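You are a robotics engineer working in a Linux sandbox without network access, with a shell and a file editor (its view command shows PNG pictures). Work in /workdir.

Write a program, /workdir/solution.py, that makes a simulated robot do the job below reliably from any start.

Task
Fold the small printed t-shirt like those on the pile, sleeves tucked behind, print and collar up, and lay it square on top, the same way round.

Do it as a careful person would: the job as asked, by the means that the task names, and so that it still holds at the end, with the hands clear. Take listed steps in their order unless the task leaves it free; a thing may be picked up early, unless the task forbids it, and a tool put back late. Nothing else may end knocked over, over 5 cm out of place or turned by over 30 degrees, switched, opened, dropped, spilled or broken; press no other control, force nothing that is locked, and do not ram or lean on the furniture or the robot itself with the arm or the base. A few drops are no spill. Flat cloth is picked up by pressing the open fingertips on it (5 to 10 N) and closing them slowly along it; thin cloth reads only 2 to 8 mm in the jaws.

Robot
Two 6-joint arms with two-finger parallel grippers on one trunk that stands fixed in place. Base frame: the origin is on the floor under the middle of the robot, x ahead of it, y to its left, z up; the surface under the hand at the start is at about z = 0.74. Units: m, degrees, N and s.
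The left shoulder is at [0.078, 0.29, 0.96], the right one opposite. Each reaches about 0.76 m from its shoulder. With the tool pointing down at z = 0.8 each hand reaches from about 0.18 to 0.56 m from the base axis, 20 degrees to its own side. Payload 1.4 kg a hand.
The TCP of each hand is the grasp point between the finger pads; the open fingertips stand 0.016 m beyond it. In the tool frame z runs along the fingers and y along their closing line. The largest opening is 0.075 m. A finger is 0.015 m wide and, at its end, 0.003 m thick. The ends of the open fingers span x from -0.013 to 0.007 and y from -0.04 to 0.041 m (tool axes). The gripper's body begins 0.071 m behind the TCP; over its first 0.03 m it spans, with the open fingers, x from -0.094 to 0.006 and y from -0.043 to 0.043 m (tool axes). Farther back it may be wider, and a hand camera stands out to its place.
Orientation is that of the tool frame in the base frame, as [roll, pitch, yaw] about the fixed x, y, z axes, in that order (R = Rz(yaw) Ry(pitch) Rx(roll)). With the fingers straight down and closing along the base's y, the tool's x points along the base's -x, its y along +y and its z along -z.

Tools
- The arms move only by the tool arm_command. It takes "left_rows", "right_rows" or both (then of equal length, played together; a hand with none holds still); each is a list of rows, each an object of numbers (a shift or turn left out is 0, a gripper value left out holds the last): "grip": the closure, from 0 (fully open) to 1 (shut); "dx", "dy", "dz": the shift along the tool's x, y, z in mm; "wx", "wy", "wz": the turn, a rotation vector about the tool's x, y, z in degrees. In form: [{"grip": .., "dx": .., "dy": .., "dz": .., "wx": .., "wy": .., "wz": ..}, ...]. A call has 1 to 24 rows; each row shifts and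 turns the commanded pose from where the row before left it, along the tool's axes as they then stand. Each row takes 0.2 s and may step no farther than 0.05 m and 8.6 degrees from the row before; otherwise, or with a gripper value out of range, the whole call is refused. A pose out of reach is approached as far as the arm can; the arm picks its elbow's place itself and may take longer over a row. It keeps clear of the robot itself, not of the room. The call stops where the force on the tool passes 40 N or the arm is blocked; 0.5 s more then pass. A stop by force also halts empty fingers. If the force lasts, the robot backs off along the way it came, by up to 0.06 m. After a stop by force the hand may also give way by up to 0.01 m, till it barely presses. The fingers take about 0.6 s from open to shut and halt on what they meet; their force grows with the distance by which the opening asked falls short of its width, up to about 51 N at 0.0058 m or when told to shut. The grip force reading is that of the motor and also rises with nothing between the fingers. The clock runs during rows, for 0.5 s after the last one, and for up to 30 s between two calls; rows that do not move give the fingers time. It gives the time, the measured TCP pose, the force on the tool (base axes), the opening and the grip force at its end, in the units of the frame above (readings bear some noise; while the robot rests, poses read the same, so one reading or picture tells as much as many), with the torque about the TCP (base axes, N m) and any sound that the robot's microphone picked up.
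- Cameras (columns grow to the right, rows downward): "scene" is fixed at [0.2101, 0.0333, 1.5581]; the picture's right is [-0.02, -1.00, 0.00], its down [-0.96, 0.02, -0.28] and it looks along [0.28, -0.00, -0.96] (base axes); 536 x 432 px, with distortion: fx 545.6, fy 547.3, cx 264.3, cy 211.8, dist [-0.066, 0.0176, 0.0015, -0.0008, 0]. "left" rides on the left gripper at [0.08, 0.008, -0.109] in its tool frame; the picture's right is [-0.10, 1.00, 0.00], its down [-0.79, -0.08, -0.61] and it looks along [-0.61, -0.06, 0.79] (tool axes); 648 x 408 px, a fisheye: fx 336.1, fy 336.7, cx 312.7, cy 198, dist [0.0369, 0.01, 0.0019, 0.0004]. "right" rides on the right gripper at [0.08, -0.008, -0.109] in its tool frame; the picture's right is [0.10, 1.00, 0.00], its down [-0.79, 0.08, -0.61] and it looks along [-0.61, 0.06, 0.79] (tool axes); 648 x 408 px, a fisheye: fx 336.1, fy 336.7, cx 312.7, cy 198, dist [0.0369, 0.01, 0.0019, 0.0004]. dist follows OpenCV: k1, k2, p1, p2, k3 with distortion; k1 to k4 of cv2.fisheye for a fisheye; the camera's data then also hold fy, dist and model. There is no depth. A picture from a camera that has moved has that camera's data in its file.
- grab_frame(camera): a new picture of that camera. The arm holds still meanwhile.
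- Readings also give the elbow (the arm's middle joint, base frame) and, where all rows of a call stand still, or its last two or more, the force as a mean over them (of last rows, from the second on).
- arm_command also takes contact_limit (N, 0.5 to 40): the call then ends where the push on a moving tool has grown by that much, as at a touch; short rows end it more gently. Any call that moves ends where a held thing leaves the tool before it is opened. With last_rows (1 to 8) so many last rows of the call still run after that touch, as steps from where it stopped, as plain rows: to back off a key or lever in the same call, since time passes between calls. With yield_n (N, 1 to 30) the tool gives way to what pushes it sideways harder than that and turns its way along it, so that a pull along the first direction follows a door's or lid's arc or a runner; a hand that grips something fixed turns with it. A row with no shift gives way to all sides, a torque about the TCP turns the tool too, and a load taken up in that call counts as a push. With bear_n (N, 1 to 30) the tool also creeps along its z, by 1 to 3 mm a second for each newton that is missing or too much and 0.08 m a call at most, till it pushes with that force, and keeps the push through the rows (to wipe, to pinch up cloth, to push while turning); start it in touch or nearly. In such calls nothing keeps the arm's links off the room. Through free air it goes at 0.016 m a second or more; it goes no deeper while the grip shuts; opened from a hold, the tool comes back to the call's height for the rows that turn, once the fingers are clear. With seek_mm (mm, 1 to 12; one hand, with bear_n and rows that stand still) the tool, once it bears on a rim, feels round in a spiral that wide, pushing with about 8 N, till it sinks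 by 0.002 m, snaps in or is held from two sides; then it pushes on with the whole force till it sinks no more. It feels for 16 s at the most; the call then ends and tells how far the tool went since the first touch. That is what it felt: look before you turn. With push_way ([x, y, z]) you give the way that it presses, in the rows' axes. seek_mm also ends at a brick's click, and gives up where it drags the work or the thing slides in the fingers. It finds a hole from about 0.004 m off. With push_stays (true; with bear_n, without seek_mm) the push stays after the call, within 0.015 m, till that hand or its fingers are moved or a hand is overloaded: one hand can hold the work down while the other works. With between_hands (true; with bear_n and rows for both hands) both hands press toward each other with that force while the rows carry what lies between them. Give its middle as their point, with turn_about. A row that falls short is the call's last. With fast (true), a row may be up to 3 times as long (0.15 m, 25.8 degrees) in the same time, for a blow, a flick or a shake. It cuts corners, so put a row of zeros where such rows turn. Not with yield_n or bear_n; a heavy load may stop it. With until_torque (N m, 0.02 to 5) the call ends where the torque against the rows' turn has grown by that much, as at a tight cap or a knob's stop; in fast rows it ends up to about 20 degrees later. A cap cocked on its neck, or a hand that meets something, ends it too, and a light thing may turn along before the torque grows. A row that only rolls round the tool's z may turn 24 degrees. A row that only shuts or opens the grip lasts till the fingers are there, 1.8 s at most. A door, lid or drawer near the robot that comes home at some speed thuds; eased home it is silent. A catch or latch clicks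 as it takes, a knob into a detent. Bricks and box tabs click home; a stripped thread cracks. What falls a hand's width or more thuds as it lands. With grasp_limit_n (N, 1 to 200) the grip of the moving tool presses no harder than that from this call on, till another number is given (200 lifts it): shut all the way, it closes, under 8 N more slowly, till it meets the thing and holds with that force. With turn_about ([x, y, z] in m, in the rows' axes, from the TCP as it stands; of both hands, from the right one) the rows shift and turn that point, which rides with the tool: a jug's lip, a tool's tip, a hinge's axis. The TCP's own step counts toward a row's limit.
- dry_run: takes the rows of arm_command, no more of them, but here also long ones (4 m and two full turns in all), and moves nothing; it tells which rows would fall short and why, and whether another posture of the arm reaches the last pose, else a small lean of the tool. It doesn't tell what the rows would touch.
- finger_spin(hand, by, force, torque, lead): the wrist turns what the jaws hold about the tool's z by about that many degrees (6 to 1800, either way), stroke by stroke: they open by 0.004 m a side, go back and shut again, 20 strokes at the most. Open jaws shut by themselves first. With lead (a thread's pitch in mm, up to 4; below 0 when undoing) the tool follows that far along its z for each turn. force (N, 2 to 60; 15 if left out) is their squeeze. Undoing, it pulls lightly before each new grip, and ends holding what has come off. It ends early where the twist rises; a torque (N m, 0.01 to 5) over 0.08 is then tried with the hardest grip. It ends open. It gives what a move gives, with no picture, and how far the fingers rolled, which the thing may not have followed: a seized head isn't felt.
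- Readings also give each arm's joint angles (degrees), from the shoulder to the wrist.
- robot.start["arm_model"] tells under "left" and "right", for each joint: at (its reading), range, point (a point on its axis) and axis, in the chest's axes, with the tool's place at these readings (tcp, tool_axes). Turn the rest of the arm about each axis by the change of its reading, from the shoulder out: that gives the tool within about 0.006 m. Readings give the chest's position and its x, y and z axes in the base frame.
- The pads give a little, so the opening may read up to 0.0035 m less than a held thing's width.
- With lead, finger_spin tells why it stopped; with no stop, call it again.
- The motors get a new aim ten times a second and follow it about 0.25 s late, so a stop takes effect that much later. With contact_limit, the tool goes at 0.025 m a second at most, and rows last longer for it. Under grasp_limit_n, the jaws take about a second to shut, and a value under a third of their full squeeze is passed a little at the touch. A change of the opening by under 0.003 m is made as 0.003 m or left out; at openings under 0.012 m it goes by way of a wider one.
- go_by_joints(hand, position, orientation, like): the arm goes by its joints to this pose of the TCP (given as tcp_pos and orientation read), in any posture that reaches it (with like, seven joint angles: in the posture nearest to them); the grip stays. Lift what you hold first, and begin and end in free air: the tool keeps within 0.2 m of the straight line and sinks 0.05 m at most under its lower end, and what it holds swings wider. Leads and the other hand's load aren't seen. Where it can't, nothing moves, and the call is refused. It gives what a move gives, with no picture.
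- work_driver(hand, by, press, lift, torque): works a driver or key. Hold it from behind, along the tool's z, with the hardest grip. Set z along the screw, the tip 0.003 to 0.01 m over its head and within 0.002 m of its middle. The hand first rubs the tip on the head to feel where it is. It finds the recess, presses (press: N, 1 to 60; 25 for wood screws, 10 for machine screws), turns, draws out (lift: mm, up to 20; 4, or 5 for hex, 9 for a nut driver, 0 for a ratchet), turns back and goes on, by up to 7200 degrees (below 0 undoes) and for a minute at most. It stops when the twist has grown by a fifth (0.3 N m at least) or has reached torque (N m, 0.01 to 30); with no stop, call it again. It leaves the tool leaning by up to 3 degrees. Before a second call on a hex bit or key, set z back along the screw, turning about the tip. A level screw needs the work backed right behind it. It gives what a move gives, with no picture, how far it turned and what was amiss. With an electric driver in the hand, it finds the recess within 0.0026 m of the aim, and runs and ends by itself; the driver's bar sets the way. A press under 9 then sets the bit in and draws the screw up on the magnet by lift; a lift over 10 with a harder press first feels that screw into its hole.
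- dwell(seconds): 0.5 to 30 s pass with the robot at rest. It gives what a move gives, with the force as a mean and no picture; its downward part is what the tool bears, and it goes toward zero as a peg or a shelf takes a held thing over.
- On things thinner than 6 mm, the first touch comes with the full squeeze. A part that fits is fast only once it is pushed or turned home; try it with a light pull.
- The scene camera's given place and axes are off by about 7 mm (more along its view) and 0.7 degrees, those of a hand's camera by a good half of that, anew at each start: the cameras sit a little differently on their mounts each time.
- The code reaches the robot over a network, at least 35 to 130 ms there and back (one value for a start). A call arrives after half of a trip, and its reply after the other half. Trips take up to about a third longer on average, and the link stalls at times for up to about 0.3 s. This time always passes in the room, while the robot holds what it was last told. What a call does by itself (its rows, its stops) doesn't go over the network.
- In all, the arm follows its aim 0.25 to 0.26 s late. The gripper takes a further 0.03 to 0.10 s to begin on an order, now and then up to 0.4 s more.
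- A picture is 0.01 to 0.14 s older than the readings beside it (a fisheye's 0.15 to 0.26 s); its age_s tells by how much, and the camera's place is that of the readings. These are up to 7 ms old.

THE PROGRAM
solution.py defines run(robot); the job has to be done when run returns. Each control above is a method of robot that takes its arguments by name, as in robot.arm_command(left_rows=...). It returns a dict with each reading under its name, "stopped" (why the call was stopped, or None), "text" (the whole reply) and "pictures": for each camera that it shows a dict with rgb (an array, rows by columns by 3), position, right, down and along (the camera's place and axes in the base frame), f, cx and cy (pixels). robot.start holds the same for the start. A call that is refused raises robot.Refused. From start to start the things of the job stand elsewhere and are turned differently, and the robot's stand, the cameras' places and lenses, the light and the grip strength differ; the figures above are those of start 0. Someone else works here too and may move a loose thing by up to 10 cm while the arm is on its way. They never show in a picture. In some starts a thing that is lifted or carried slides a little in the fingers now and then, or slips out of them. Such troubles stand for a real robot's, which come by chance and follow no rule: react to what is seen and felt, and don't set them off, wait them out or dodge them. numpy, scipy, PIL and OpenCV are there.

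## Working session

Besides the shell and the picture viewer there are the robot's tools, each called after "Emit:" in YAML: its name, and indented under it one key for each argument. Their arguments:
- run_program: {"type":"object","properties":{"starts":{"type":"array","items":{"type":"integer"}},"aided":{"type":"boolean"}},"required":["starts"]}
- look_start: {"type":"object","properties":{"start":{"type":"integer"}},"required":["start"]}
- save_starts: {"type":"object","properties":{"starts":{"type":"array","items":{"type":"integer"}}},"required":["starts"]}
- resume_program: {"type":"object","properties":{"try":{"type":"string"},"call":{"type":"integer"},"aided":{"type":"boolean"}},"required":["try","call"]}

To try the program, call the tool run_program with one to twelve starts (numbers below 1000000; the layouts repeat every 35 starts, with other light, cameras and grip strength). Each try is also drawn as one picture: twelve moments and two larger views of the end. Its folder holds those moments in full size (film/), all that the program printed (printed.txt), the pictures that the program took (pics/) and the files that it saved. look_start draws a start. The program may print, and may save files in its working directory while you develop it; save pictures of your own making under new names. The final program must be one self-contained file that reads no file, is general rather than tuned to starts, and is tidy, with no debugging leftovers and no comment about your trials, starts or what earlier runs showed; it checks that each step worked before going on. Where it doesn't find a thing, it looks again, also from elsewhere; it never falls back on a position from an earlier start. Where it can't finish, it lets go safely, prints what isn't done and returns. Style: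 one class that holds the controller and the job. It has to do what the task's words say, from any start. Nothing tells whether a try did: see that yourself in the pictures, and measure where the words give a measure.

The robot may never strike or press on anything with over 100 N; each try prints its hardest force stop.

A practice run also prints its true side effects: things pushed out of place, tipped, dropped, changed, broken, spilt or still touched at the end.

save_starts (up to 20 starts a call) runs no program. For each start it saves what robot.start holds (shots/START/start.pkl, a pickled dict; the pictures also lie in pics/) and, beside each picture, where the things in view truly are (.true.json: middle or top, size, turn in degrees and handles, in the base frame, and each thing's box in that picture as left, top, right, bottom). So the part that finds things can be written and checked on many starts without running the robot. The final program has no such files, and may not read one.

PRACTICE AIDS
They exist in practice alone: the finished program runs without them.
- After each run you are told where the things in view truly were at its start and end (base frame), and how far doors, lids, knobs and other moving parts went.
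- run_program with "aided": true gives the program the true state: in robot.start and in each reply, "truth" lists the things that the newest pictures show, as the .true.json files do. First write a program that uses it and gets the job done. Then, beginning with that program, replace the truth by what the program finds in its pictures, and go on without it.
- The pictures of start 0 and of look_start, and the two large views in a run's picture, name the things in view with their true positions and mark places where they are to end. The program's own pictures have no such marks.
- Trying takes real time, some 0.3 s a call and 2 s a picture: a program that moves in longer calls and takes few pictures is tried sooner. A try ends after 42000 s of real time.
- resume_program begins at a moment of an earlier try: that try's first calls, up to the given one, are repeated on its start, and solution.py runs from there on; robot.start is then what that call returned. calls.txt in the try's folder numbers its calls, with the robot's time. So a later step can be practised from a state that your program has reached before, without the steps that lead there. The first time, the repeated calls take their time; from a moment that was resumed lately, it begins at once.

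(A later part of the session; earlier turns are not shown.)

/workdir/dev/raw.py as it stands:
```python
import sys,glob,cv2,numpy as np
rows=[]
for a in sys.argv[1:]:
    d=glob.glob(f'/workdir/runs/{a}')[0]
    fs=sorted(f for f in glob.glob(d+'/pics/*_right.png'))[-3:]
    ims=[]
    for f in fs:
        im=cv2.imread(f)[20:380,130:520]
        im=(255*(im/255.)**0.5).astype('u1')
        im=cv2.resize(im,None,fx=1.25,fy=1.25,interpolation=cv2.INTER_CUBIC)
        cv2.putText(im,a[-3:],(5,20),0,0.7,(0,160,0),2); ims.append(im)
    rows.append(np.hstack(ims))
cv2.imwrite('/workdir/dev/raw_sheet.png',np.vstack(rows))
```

Emit:
run_program:
  starts: [600,601,602,603,604,605,606,607,608,609,610,611]
  aided: false

```text
start 600: the program ran to its end; ended at 261 s after 138 calls; force stops 0; side effects: none; picture: runs/041_start600/film.png
truly, at the start (base frame, m): small printed t-shirt middle [0.455, 0.147, 0.742], its own corners (two of the hem, then the upper outer ends) [[0.23, 0.322, 0.742], [0.217, -0.011, 0.742], [0.56, -0.11, 0.743], [0.579, 0.395, 0.743]], the middle of its top edge [0.658, 0.139, 0.742], 100% lying open; folded printed t-shirt middle [0.379, -0.261, 0.792], turned -81.0 degrees; folded printed t-shirt middle [0.386, -0.262, 0.771], turned -80.0 degrees; folded printed t-shirt middle [0.39, -0.255, 0.75], turned -83.0 degrees
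truly, at the end (base frame, m): small printed t-shirt middle [0.372, -0.258, 0.815], its own corners (two of the hem, then the upper outer ends) [[0.437, -0.235, 0.805], [0.453, -0.304, 0.806], [0.409, -0.303, 0.813], [0.425, -0.22, 0.813]], the middle of its top edge [0.487, -0.251, 0.804], 28% lying open; folded printed t-shirt middle [0.379, -0.261, 0.792], turned -81.0 degrees; folded printed t-shirt middle [0.386, -0.262, 0.771], turned -80.0 degrees; folded printed t-shirt middle [0.39, -0.255, 0.75], turned -83.0 degrees; banded t-shirt roll middle [0.472, -0.498, 0.76], turned -89.0 degrees; brown carton left bottom flap middle [0.48, -0.68, 0.748], turned to 0.0 degrees (shut 90.0, open 0.0); brown carton front bottom flap middle [0.476, -0.71, 0.742], turned to 0.0 degrees (shut 90.0, open 0.0)
truly, parts that move: brown carton left bottom flap turns from 90 (shut) to 0 (open) degrees: 0 at the start, 0 to 0 on the way, 0 at the end; brown carton front bottom flap turns from 90 (shut) to 0 (open) degrees: 0 at the start, 0 to 0 on the way, 0 at the end; brown carton left wall turns from 90 (shut) to 0 (open) degrees: 2 at the start, 2 to 2 on the way, 2 at the end; brown carton left top flap turns from 90 (shut) to 0 (open) degrees: 0 at the start, 0 to 0 on the way, 0 at the end
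The shirt lies folded on the pile.

start 601: the program ran to its end; ended at 304 s after 153 calls; force stops 0; side effects: none; picture: runs/041_start601/film.png
truly, at the start (base frame, m): small printed t-shirt middle [0.481, 0.003, 0.742], its own corners (two of the hem, then the upper outer ends) [[0.251, 0.171, 0.742], [0.248, -0.162, 0.742], [0.594, -0.25, 0.743], [0.598, 0.254, 0.743]], the middle of its top edge [0.684, 0.002, 0.742], 100% lying open; folded printed t-shirt middle [0.334, -0.442, 0.792], turned -81.0 degrees; folded printed t-shirt middle [0.34, -0.443, 0.771], turned -80.0 degrees; folded printed t-shirt middle [0.345, -0.436, 0.75], turned -83.0 degrees
truly, at the end (base frame, m): small printed t-shirt middle [0.323, -0.442, 0.816], its own corners (two of the hem, then the upper outer ends) [[0.378, -0.413, 0.813], [0.414, -0.466, 0.813], [0.342, -0.442, 0.815], [0.374, -0.434, 0.804]], the middle of its top edge [0.441, -0.445, 0.804], 30% lying open; folded printed t-shirt middle [0.332, -0.443, 0.792], turned -83.0 degrees; folded printed t-shirt middle [0.339, -0.442, 0.771], turned -81.0 degrees; folded printed t-shirt middle [0.345, -0.443, 0.75], turned -83.0 degrees; banded t-shirt roll middle [0.422, -0.648, 0.76], turned -89.0 degrees
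truly, parts that move: brown carton left bottom flap turns from 90 (shut) to 0 (open) degrees: 0 at the start, 0 to 0 on the way, 0 at the end; brown carton front bottom flap turns from 90 (shut) to 0 (open) degrees: 0 at the start, 0 to 0 on the way, 0 at the end; brown carton left wall turns from 90 (shut) to 0 (open) degrees: 2 at the start, 2 to 2 on the way, 2 at the end; brown carton left top flap turns from 90 (shut) to 0 (open) degrees: 0 at the start, 0 to 0 on the way, 0 at the end; brown carton front top flap turns from 90 (shut) to 0 (open) degrees: 0 at the start, 0 to 0 on the way, 0 at the end
The shirt lies folded on the pile.

start 602: the program ran to its end; ended at 252 s after 131 calls; force stops 0; side effects: none; picture: runs/041_start602/film.png
truly, at the start (base frame, m): small printed t-shirt middle [0.469, 0.03, 0.742], its own corners (two of the hem, then the upper outer ends) [[0.229, 0.185, 0.742], [0.246, -0.148, 0.742], [0.596, -0.216, 0.743], [0.571, 0.288, 0.743]], the middle of its top edge [0.672, 0.041, 0.742], 100% lying open; folded printed t-shirt middle [0.302, -0.384, 0.792], turned -78.0 degrees; folded printed t-shirt middle [0.309, -0.386, 0.771], turned -77.0 degrees; folded printed t-shirt middle [0.313, -0.378, 0.75], turned -79.0 degrees
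truly, at the end (base frame, m): small printed t-shirt middle [0.296, -0.38, 0.814], its own corners (two of the hem, then the upper outer ends) [[0.374, -0.354, 0.81], [0.408, -0.429, 0.813], [0.325, -0.379, 0.813], [0.353, -0.358, 0.811]], the middle of its top edge [0.407, -0.356, 0.804], 28% lying open; folded printed t-shirt middle [0.302, -0.384, 0.792], turned -78.0 degrees; folded printed t-shirt middle [0.309, -0.386, 0.771], turned -77.0 degrees; folded printed t-shirt middle [0.313, -0.378, 0.75], turned -79.0 degrees; banded t-shirt roll middle [0.422, -0.598, 0.76], turned -89.0 degrees
truly, parts that move: brown carton left bottom flap turns from 90 (shut) to 0 (open) degrees: 0 at the start, 0 to 0 on the way, 0 at the end; brown carton front bottom flap turns from 90 (shut) to 0 (open) degrees: 0 at the start, 0 to 0 on the way, 0 at the end; brown carton left wall turns from 90 (shut) to 0 (open) degrees: 2 at the start, 2 to 2 on the way, 2 at the end; brown carton left top flap turns from 90 (shut) to 0 (open) degrees: 0 at the start, 0 to 0 on the way, 0 at the end
The shirt lies folded on the pile.

start 603: the program ran to its end; ended at 290 s after 140 calls; force stops 0; side effects: none; picture: runs/041_start603/film.png
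truly, at the start (base frame, m): small printed t-shirt middle [0.445, -0.07, 0.742], its own corners (two of the hem, then the upper outer ends) [[0.204, 0.082, 0.742], [0.225, -0.25, 0.742], [0.575, -0.314, 0.743], [0.544, 0.189, 0.743]], the middle of its top edge [0.648, -0.057, 0.742], 100% lying open; folded printed t-shirt middle [0.438, -0.482, 0.792], turned -88.0 degrees; folded printed t-shirt middle [0.445, -0.487, 0.771], turned -87.0 degrees; folded printed t-shirt middle [0.448, -0.483, 0.75], turned -90.0 degrees
truly, at the end (base frame, m): small printed t-shirt middle [0.435, -0.479, 0.815], its own corners (two of the hem, then the upper outer ends) [[0.513, -0.443, 0.808], [0.525, -0.508, 0.813], [0.498, -0.476, 0.817], [0.483, -0.482, 0.819]], the middle of its top edge [0.545, -0.467, 0.804], 28% lying open; folded printed t-shirt middle [0.444, -0.482, 0.792], turned -87.0 degrees; folded printed t-shirt middle [0.451, -0.48, 0.771], turned -87.0 degrees; folded printed t-shirt middle [0.454, -0.478, 0.75], turned -86.0 degrees; banded t-shirt roll middle [0.422, -0.698, 0.76], turned -89.0 degrees
truly, parts that move: brown carton left bottom flap turns from 90 (shut) to 0 (open) degrees: 0 at the start, 0 to 0 on the way, 0 at the end; brown carton left wall turns from 90 (shut) to 0 (open) degrees: 2 at the start, 2 to 2 on the way, 2 at the end; brown carton front bottom flap turns from 90 (shut) to 0 (open) degrees: 0 at the start, 0 to 0 on the way, 0 at the end; brown carton left top flap turns from 90 (shut) to 0 (open) degrees: 0 at the start, 0 to 0 on the way, 0 at the end; brown carton front top flap turns from 90 (shut) to 0 (open) degrees: 0 at the start, 0 to 0 on the way, 0 at the end
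The shirt lies folded on the pile.

start 604: the program ran to its end; ended at 255 s after 129 calls; force stops 0; side effects: none; picture: runs/041_start604/film.png
truly, at the start (base frame, m): small printed t-shirt middle [0.441, 0.107, 0.742], its own corners (two of the hem, then the upper outer ends) [[0.22, 0.287, 0.742], [0.2, -0.046, 0.742], [0.541, -0.152, 0.743], [0.571, 0.352, 0.743]], the middle of its top edge [0.644, 0.095, 0.742], 100% lying open; folded printed t-shirt middle [0.306, -0.301, 0.792], turned -87.0 degrees; folded printed t-shirt middle [0.313, -0.304, 0.771], turned -85.0 degrees; folded printed t-shirt middle [0.318, -0.3, 0.75], turned -88.0 degrees
truly, at the end (base frame, m): small printed t-shirt middle [0.296, -0.3, 0.815], its own corners (two of the hem, then the upper outer ends) [[0.383, -0.259, 0.806], [0.399, -0.375, 0.811], [0.324, -0.331, 0.822], [0.35, -0.308, 0.817]], the middle of its top edge [0.411, -0.301, 0.806], 29% lying open; folded printed t-shirt middle [0.306, -0.301, 0.792], turned -87.0 degrees; folded printed t-shirt middle [0.313, -0.304, 0.771], turned -85.0 degrees; folded printed t-shirt middle [0.318, -0.3, 0.75], turned -88.0 degrees; banded t-shirt roll middle [0.422, -0.548, 0.76], turned -89.0 degrees; brown carton left bottom flap middle [0.43, -0.73, 0.748], turned to 0.0 degrees (shut 90.0, open 0.0)
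truly, parts that move: brown carton left bottom flap turns from 90 (shut) to 0 (open) degrees: 0 at the start, 0 to 0 on the way, 0 at the end; brown carton left wall turns from 90 (shut) to 0 (open) degrees: 2 at the start, 2 to 2 on the way, 2 at the end; brown carton front bottom flap turns from 90 (shut) to 0 (open) degrees: 0 at the start, 0 to 0 on the way, 0 at the end
The shirt lies folded on the pile.

start 605: the program ran to its end; ended at 336 s after 167 calls; force stops 0; side effects: none; picture: runs/041_start605/film.png
truly, at the start (base frame, m): small printed t-shirt middle [0.488, -0.069, 0.742], its own corners (two of the hem, then the upper outer ends) [[0.28, 0.127, 0.742], [0.237, -0.204, 0.742], [0.569, -0.334, 0.743], [0.634, 0.166, 0.743]], the middle of its top edge [0.689, -0.095, 0.742], 100% lying open; folded printed t-shirt middle [0.35, -0.481, 0.792], turned -94.0 degrees; folded printed t-shirt middle [0.354, -0.49, 0.771], turned -93.0 degrees; folded printed t-shirt middle [0.359, -0.487, 0.75], turned -96.0 degrees
truly, at the end (base frame, m): small printed t-shirt middle [0.344, -0.488, 0.814], its own corners (two of the hem, then the upper outer ends) [[0.425, -0.452, 0.804], [0.425, -0.542, 0.807], [0.411, -0.48, 0.811], [0.38, -0.523, 0.808]], the middle of its top edge [0.454, -0.487, 0.804], 28% lying open; folded printed t-shirt middle [0.353, -0.484, 0.792], turned -96.0 degrees; folded printed t-shirt middle [0.356, -0.49, 0.771], turned -96.0 degrees; folded printed t-shirt middle [0.358, -0.49, 0.75], turned -96.0 degrees; banded t-shirt roll middle [0.472, -0.698, 0.76], turned -89.0 degrees
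truly, parts that move: brown carton left bottom flap turns from 90 (shut) to 0 (open) degrees: 0 at the start, 0 to 0 on the way, 0 at the end; brown carton front bottom flap turns from 90 (shut) to 0 (open) degrees: 0 at the start, 0 to 0 on the way, 0 at the end; brown carton left wall turns from 90 (shut) to 0 (open) degrees: 2 at the start, 2 to 2 on the way, 2 at the end; brown carton left top flap turns from 90 (shut) to 0 (open) degrees: 0 at the start, 0 to 0 on the way, 0 at the end
The shirt lies folded on the pile.

start 606: the program ran to its end; ended at 300 s after 154 calls; force stops 0; side effects: none; picture: runs/041_start606/film.png
truly, at the start (base frame, m): small printed t-shirt middle [0.451, -0.037, 0.742], its own corners (two of the hem, then the upper outer ends) [[0.232, 0.145, 0.742], [0.209, -0.187, 0.742], [0.548, -0.297, 0.743], [0.583, 0.206, 0.743]], the middle of its top edge [0.653, -0.052, 0.742], 100% lying open; folded printed t-shirt middle [0.34, -0.43, 0.792], turned -92.0 degrees; folded printed t-shirt middle [0.343, -0.438, 0.771], turned -91.0 degrees; folded printed t-shirt middle [0.349, -0.434, 0.75], turned -94.0 degrees
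truly, at the end (base frame, m): small printed t-shirt middle [0.326, -0.435, 0.815], its own corners (two of the hem, then the upper outer ends) [[0.421, -0.39, 0.804], [0.407, -0.506, 0.808], [0.381, -0.411, 0.825], [0.39, -0.471, 0.809]], the middle of its top edge [0.44, -0.431, 0.804], 28% lying open; folded printed t-shirt middle [0.342, -0.438, 0.792], turned -94.0 degrees; folded printed t-shirt middle [0.345, -0.442, 0.771], turned -92.0 degrees; folded printed t-shirt middle [0.349, -0.443, 0.75], turned -93.0 degrees; banded t-shirt roll middle [0.422, -0.648, 0.76], turned -89.0 degrees
truly, parts that move: brown carton left bottom flap turns from 90 (shut) to 0 (open) degrees: 0 at the start, 0 to 0 on the way, 0 at the end; brown carton front bottom flap turns from 90 (shut) to 0 (open) degrees: 0 at the start, 0 to 0 on the way, 0 at the end; brown carton left wall turns from 90 (shut) to 0 (open) degrees: 2 at the start, 2 to 2 on the way, 2 at the end; brown carton left top flap turns from 90 (shut) to 0 (open) degrees: 0 at the start, 0 to 0 on the way, 0 at the end; brown carton front top flap turns from 90 (shut) to 0 (open) degrees: 0 at the start, 0 to 0 on the way, 0 at the end
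The shirt lies folded on the pile.

start 607: the program ran to its end; ended at 246 s after 121 calls; force stops 0; side effects: none; picture: runs/041_start607/film.png
truly, at the start (base frame, m): small printed t-shirt middle [0.424, 0.01, 0.742], its own corners (two of the hem, then the upper outer ends) [[0.201, 0.187, 0.742], [0.185, -0.145, 0.742], [0.526, -0.248, 0.743], [0.551, 0.256, 0.743]], the middle of its top edge [0.627, 0.0, 0.742], 100% lying open; folded printed t-shirt middle [0.345, -0.372, 0.792], turned -77.0 degrees; folded printed t-shirt middle [0.351, -0.374, 0.771], turned -76.0 degrees; folded printed t-shirt middle [0.356, -0.366, 0.75], turned -79.0 degrees
truly, at the end (base frame, m): small printed t-shirt middle [0.33, -0.378, 0.815], its own corners (two of the hem, then the upper outer ends) [[0.4, -0.333, 0.809], [0.427, -0.427, 0.805], [0.365, -0.374, 0.816], [0.413, -0.358, 0.803]], the middle of its top edge [0.442, -0.365, 0.804], 29% lying open; folded printed t-shirt middle [0.345, -0.372, 0.792], turned -77.0 degrees; folded printed t-shirt middle [0.351, -0.374, 0.771], turned -76.0 degrees; folded printed t-shirt middle [0.356, -0.366, 0.75], turned -79.0 degrees; banded t-shirt roll middle [0.422, -0.598, 0.76], turned -89.0 degrees
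truly, parts that move: brown carton left bottom flap turns from 90 (shut) to 0 (open) degrees: 0 at the start, 0 to 0 on the way, 0 at the end; brown carton left wall turns from 90 (shut) to 0 (open) degrees: 2 at the start, 2 to 2 on the way, 2 at the end; brown carton front bottom flap turns from 90 (shut) to 0 (open) degrees: 0 at the start, 0 to 0 on the way, 0 at the end
The shirt lies folded on the pile.

start 608: the program ran to its end; ended at 252 s after 128 calls; force stops 0; side effects: none; picture: runs/041_start608/film.png
truly, at the start (base frame, m): small printed t-shirt middle [0.478, 0.087, 0.742], its own corners (two of the hem, then the upper outer ends) [[0.239, 0.243, 0.742], [0.254, -0.089, 0.742], [0.604, -0.159, 0.743], [0.581, 0.345, 0.743]], the middle of its top edge [0.681, 0.097, 0.742], 100% lying open; folded printed t-shirt middle [0.378, -0.337, 0.792], turned -80.0 degrees; folded printed t-shirt middle [0.384, -0.338, 0.771], turned -78.0 degrees; folded printed t-shirt middle [0.389, -0.33, 0.75], turned -81.0 degrees
truly, at the end (base frame, m): small printed t-shirt middle [0.367, -0.337, 0.815], its own corners (two of the hem, then the upper outer ends) [[0.445, -0.311, 0.81], [0.449, -0.382, 0.812], [0.413, -0.337, 0.817], [0.44, -0.319, 0.821]], the middle of its top edge [0.476, -0.313, 0.813], 28% lying open; folded printed t-shirt middle [0.378, -0.337, 0.792], turned -79.0 degrees; folded printed t-shirt middle [0.384, -0.338, 0.771], turned -78.0 degrees; folded printed t-shirt middle [0.389, -0.33, 0.75], turned -81.0 degrees; banded t-shirt roll middle [0.472, -0.548, 0.76], turned -89.0 degrees
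truly, parts that move: brown carton left bottom flap turns from 90 (shut) to 0 (open) degrees: 0 at the start, 0 to 0 on the way, 0 at the end; brown carton left wall turns from 90 (shut) to 0 (open) degrees: 2 at the start, 2 to 2 on the way, 2 at the end; brown carton front bottom flap turns from 90 (shut) to 0 (open) degrees: 0 at the start, 0 to 0 on the way, 0 at the end; brown carton left top flap turns from 90 (shut) to 0 (open) degrees: 0 at the start, 0 to 0 on the way, 0 at the end
The shirt lies folded on the pile.

start 609: the program ran to its end; ended at 334 s after 167 calls; force stops 0; side effects: none; picture: runs/041_start609/film.png
truly, at the start (base frame, m): small printed t-shirt middle [0.53, -0.073, 0.742], its own corners (two of the hem, then the upper outer ends) [[0.309, 0.107, 0.742], [0.289, -0.226, 0.742], [0.63, -0.332, 0.743], [0.659, 0.172, 0.743]], the middle of its top edge [0.733, -0.085, 0.742], 100% lying open; folded printed t-shirt middle [0.423, -0.48, 0.792], turned -86.0 degrees; folded printed t-shirt middle [0.43, -0.483, 0.771], turned -85.0 degrees; folded printed t-shirt middle [0.435, -0.478, 0.75], turned -87.0 degrees
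truly, at the end (base frame, m): small printed t-shirt middle [0.42, -0.477, 0.816], its own corners (two of the hem, then the upper outer ends) [[0.501, -0.442, 0.804], [0.503, -0.493, 0.812], [0.479, -0.485, 0.818], [0.433, -0.476, 0.832]], the middle of its top edge [0.533, -0.463, 0.804], 29% lying open; folded printed t-shirt middle [0.422, -0.481, 0.792], turned -85.0 degrees; folded printed t-shirt middle [0.429, -0.478, 0.771], turned -85.0 degrees; folded printed t-shirt middle [0.433, -0.476, 0.75], turned -85.0 degrees; banded t-shirt roll middle [0.472, -0.698, 0.76], turned -89.0 degrees
truly, parts that move: brown carton left bottom flap turns from 90 (shut) to 0 (open) degrees: 0 at the start, 0 to 0 on the way, 0 at the end; brown carton left wall turns from 90 (shut) to 0 (open) degrees: 2 at the start, 2 to 2 on the way, 2 at the end; brown carton front bottom flap turns from 90 (shut) to 0 (open) degrees: 0 at the start, 0 to 0 on the way, 0 at the end; brown carton left top flap turns from 90 (shut) to 0 (open) degrees: 0 at the start, 0 to 0 on the way, 0 at the end; brown carton front top flap turns from 90 (shut) to 0 (open) degrees: 0 at the start, 0 to 0 on the way, 0 at the end
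The shirt lies folded on the pile.

start 610: the program ran to its end; ended at 252 s after 131 calls; force stops 0; side effects: none; picture: runs/041_start610/film.png
truly, at the start (base frame, m): small printed t-shirt middle [0.479, 0.006, 0.742], its own corners (two of the hem, then the upper outer ends) [[0.255, 0.182, 0.742], [0.241, -0.151, 0.742], [0.583, -0.251, 0.743], [0.604, 0.253, 0.743]], the middle of its top edge [0.682, -0.003, 0.742], 100% lying open; folded printed t-shirt middle [0.308, -0.38, 0.792], turned -95.0 degrees; folded printed t-shirt middle [0.311, -0.391, 0.771], turned -94.0 degrees; folded printed t-shirt middle [0.317, -0.387, 0.75], turned -97.0 degrees
truly, at the end (base frame, m): small printed t-shirt middle [0.3, -0.378, 0.816], its own corners (two of the hem, then the upper outer ends) [[0.381, -0.348, 0.804], [0.366, -0.413, 0.813], [0.34, -0.4, 0.816], [0.36, -0.39, 0.806]], the middle of its top edge [0.414, -0.389, 0.804], 29% lying open; folded printed t-shirt middle [0.308, -0.38, 0.792], turned -95.0 degrees; folded printed t-shirt middle [0.311, -0.391, 0.771], turned -94.0 degrees; folded printed t-shirt middle [0.317, -0.387, 0.75], turned -97.0 degrees; banded t-shirt roll middle [0.422, -0.598, 0.76], turned -89.0 degrees
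truly, parts that move: brown carton left bottom flap turns from 90 (shut) to 0 (open) degrees: 0 at the start, 0 to 0 on the way, 0 at the end; brown carton front bottom flap turns from 90 (shut) to 0 (open) degrees: 0 at the start, 0 to 0 on the way, 0 at the end; brown carton left wall turns from 90 (shut) to 0 (open) degrees: 2 at the start, 2 to 2 on the way, 2 at the end; brown carton left top flap turns from 90 (shut) to 0 (open) degrees: 0 at the start, 0 to 0 on the way, 0 at the end; brown carton front top flap turns from 90 (shut) to 0 (open) degrees: 0 at the start, 0 to 0 on the way, 0 at the end
The shirt lies folded on the pile.

start 611: the program ran to its end; ended at 302 s after 154 calls; force stops 0; side effects: none; picture: runs/041_start611/film.png
truly, at the start (base frame, m): small printed t-shirt middle [0.503, 0.041, 0.742], its own corners (two of the hem, then the upper outer ends) [[0.263, 0.196, 0.742], [0.28, -0.137, 0.742], [0.63, -0.205, 0.743], [0.605, 0.299, 0.743]], the middle of its top edge [0.706, 0.052, 0.742], 100% lying open; folded printed t-shirt middle [0.351, -0.365, 0.792], turned -99.0 degrees; folded printed t-shirt middle [0.353, -0.378, 0.771], turned -98.0 degrees; folded printed t-shirt middle [0.359, -0.374, 0.75], turned -101.0 degrees
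truly, at the end (base frame, m): small printed t-shirt middle [0.346, -0.363, 0.815], its own corners (two of the hem, then the upper outer ends) [[0.429, -0.357, 0.806], [0.41, -0.444, 0.804], [0.372, -0.375, 0.807], [0.416, -0.392, 0.809]], the middle of its top edge [0.455, -0.386, 0.807], 28% lying open; folded printed t-shirt middle [0.354, -0.364, 0.792], turned -100.0 degrees; folded printed t-shirt middle [0.355, -0.376, 0.771], turned -98.0 degrees; folded printed t-shirt middle [0.36, -0.377, 0.75], turned -100.0 degrees; banded t-shirt roll middle [0.422, -0.598, 0.76], turned -89.0 degrees
truly, parts that move: brown carton left bottom flap turns from 90 (shut) to 0 (open) degrees: 0 at the start, 0 to 0 on the way, 0 at the end; brown carton front bottom flap turns from 90 (shut) to 0 (open) degrees: 0 at the start, 0 to 0 on the way, 0 at the end; brown carton left wall turns from 90 (shut) to 0 (open) degrees: 2 at the start, 2 to 2 on the way, 2 at the end; brown carton left top flap turns from 90 (shut) to 0 (open) degrees: 0 at the start, 0 to 0 on the way, 0 at the end; brown carton front top flap turns from 90 (shut) to 0 (open) degrees: 0 at the start, 0 to 0 on the way, 0 at the end
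The shirt lies folded on the pile.
```

```bash
cd /workdir && cat >> dev/ends.txt <<'E'
41 600 0.379 -0.261 -81  0.379 -0.261 -81  0.372 -0.258 0.815  0.487 -0.251 0.804
41 601 0.334 -0.442 -81  0.332 -0.443 -83  0.323 -0.442 0.816  0.441 -0.445 0.804
41 602 0.302 -0.384 -78  0.302 -0.384 -78  0.296 -0.38 0.814  0.407 -0.356 0.804
41 603 0.438 -0.482 -88  0.444 -0.482 -87  0.435 -0.479 0.815  0.545 -0.467 0.804
41 604 0.306 -0.301 -87  0.306 -0.301 -87  0.296 -0.3 0.815  0.411 -0.301 0.806
41 605 0.35 -0.481 -94  0.353 -0.484 -96  0.344 -0.488 0.814  0.454 -0.487 0.804
41 606 0.34 -0.43 -92  0.342 -0.438 -94  0.326 -0.435 0.815  0.44 -0.431 0.804
41 607 0.345 -0.372 -77  0.345 -0.372 -77  0.33 -0.378 0.815  0.442 -0.365 0.804
41 608 0.378 -0.337 -80  0.378 -0.337 -79  0.367 -0.337 0.815  0.476 -0.313 0.813
41 609 0.423 -0.48 -86  0.422 -0.481 -85  0.42 -0.477 0.816  0.533 -0.463 0.804
41 610 0.308 -0.38 -95  0.308 -0.38 -95  0.3 -0.378 0.816  0.414 -0.389 0.804
41 611 0.351 -0.365 -99  0.354 -0.364 -100  0.346 -0.363 0.815  0.455 -0.386 0.807
E
python3 dev/fin2.py 41; cat runs/041_*/printed.txt | sort | uniq -c
```

```text
600 [True, True, True] u -105..112 v -88..96 size 218 x 185 widths [164. 167. 174. 182. 184.] true middle [-6.  4.] neck [108.  -7.] pile moved 0
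601 [True, True, True] u -112..114 v -111..98 size 227 x 210 widths [176. 177. 188. 209. 200.] true middle [-9.  2.] neck [108. -15.] pile moved 2
602 [True, True, True] u -107..113 v -93..96 size 221 x 190 widths [172. 170. 176. 184. 177.] true middle [-5.  5.] neck [109.   6.] pile moved 0
603 [True, True, True] u -116..106 v -97..98 size 223 x 196 widths [177. 180. 186. 191. 193.] true middle [-9.  3.] neck [102.  10.] pile moved 6
604 [True, True, True] u -162..113 v -93..104 size 276 x 198 widths [174. 175. 181. 191. 189.] true middle [-10.   2.] neck [105.  -5.] pile moved 0
605 [True, True, True] u -112..111 v -112..90 size 224 x 203 widths [176. 182. 184. 189. 188.] true middle [-9. -5.] neck [101.   8.] pile moved 4
606 [True, True, True] u -119..102 v -97..101 size 222 x 199 widths [173. 172. 175. 192. 195.] true middle [-16.   2.] neck [97. 14.] pile moved 8
607 [True, True, True] u -123..106 v -99..101 size 230 x 201 widths [175. 181. 192. 199. 198.] true middle [-16.  -2.] neck [ 96. -15.] pile moved 0
608 [True, True, True] u -117..104 v -101..94 size 222 x 196 widths [167. 173. 181. 193. 189.] true middle [-11.   2.] neck [101.   5.] pile moved 0
609 [True, True, True] u -105..110 v -96..96 size 216 x 193 widths [163. 167. 174. 186. 191.] true middle [-2.  4.] neck [112.   8.] pile moved 1
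610 [True, True, True] u -111..114 v -96..94 size 226 x 191 widths [177. 179. 184. 191. 187.] true middle [-8.  1.] neck [106.   0.] pile moved 0
611 [True, True, True] u -112..104 v -96..100 size 217 x 197 widths [176. 178. 189. 194. 195.] true middle [-8. -0.] neck [103.  -4.] pile moved 3
     12 The shirt lies folded on the pile.
```

View /workdir/dev/sheet.png

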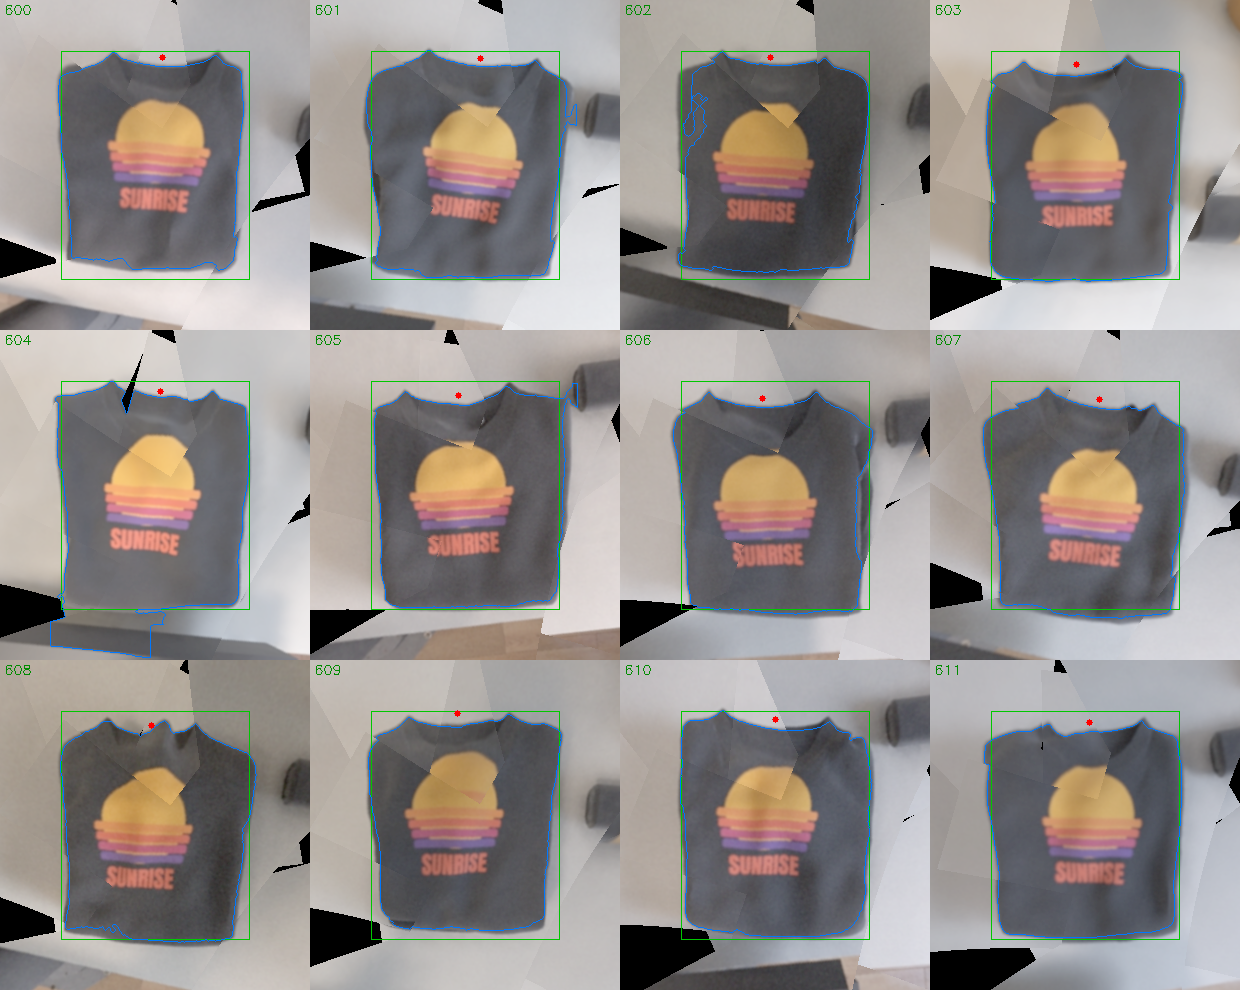

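```bash
cd /workdir && python3 dev/raw.py 041_start608 041_start601 041_start606 041_start611
```

```text
(no output)
```

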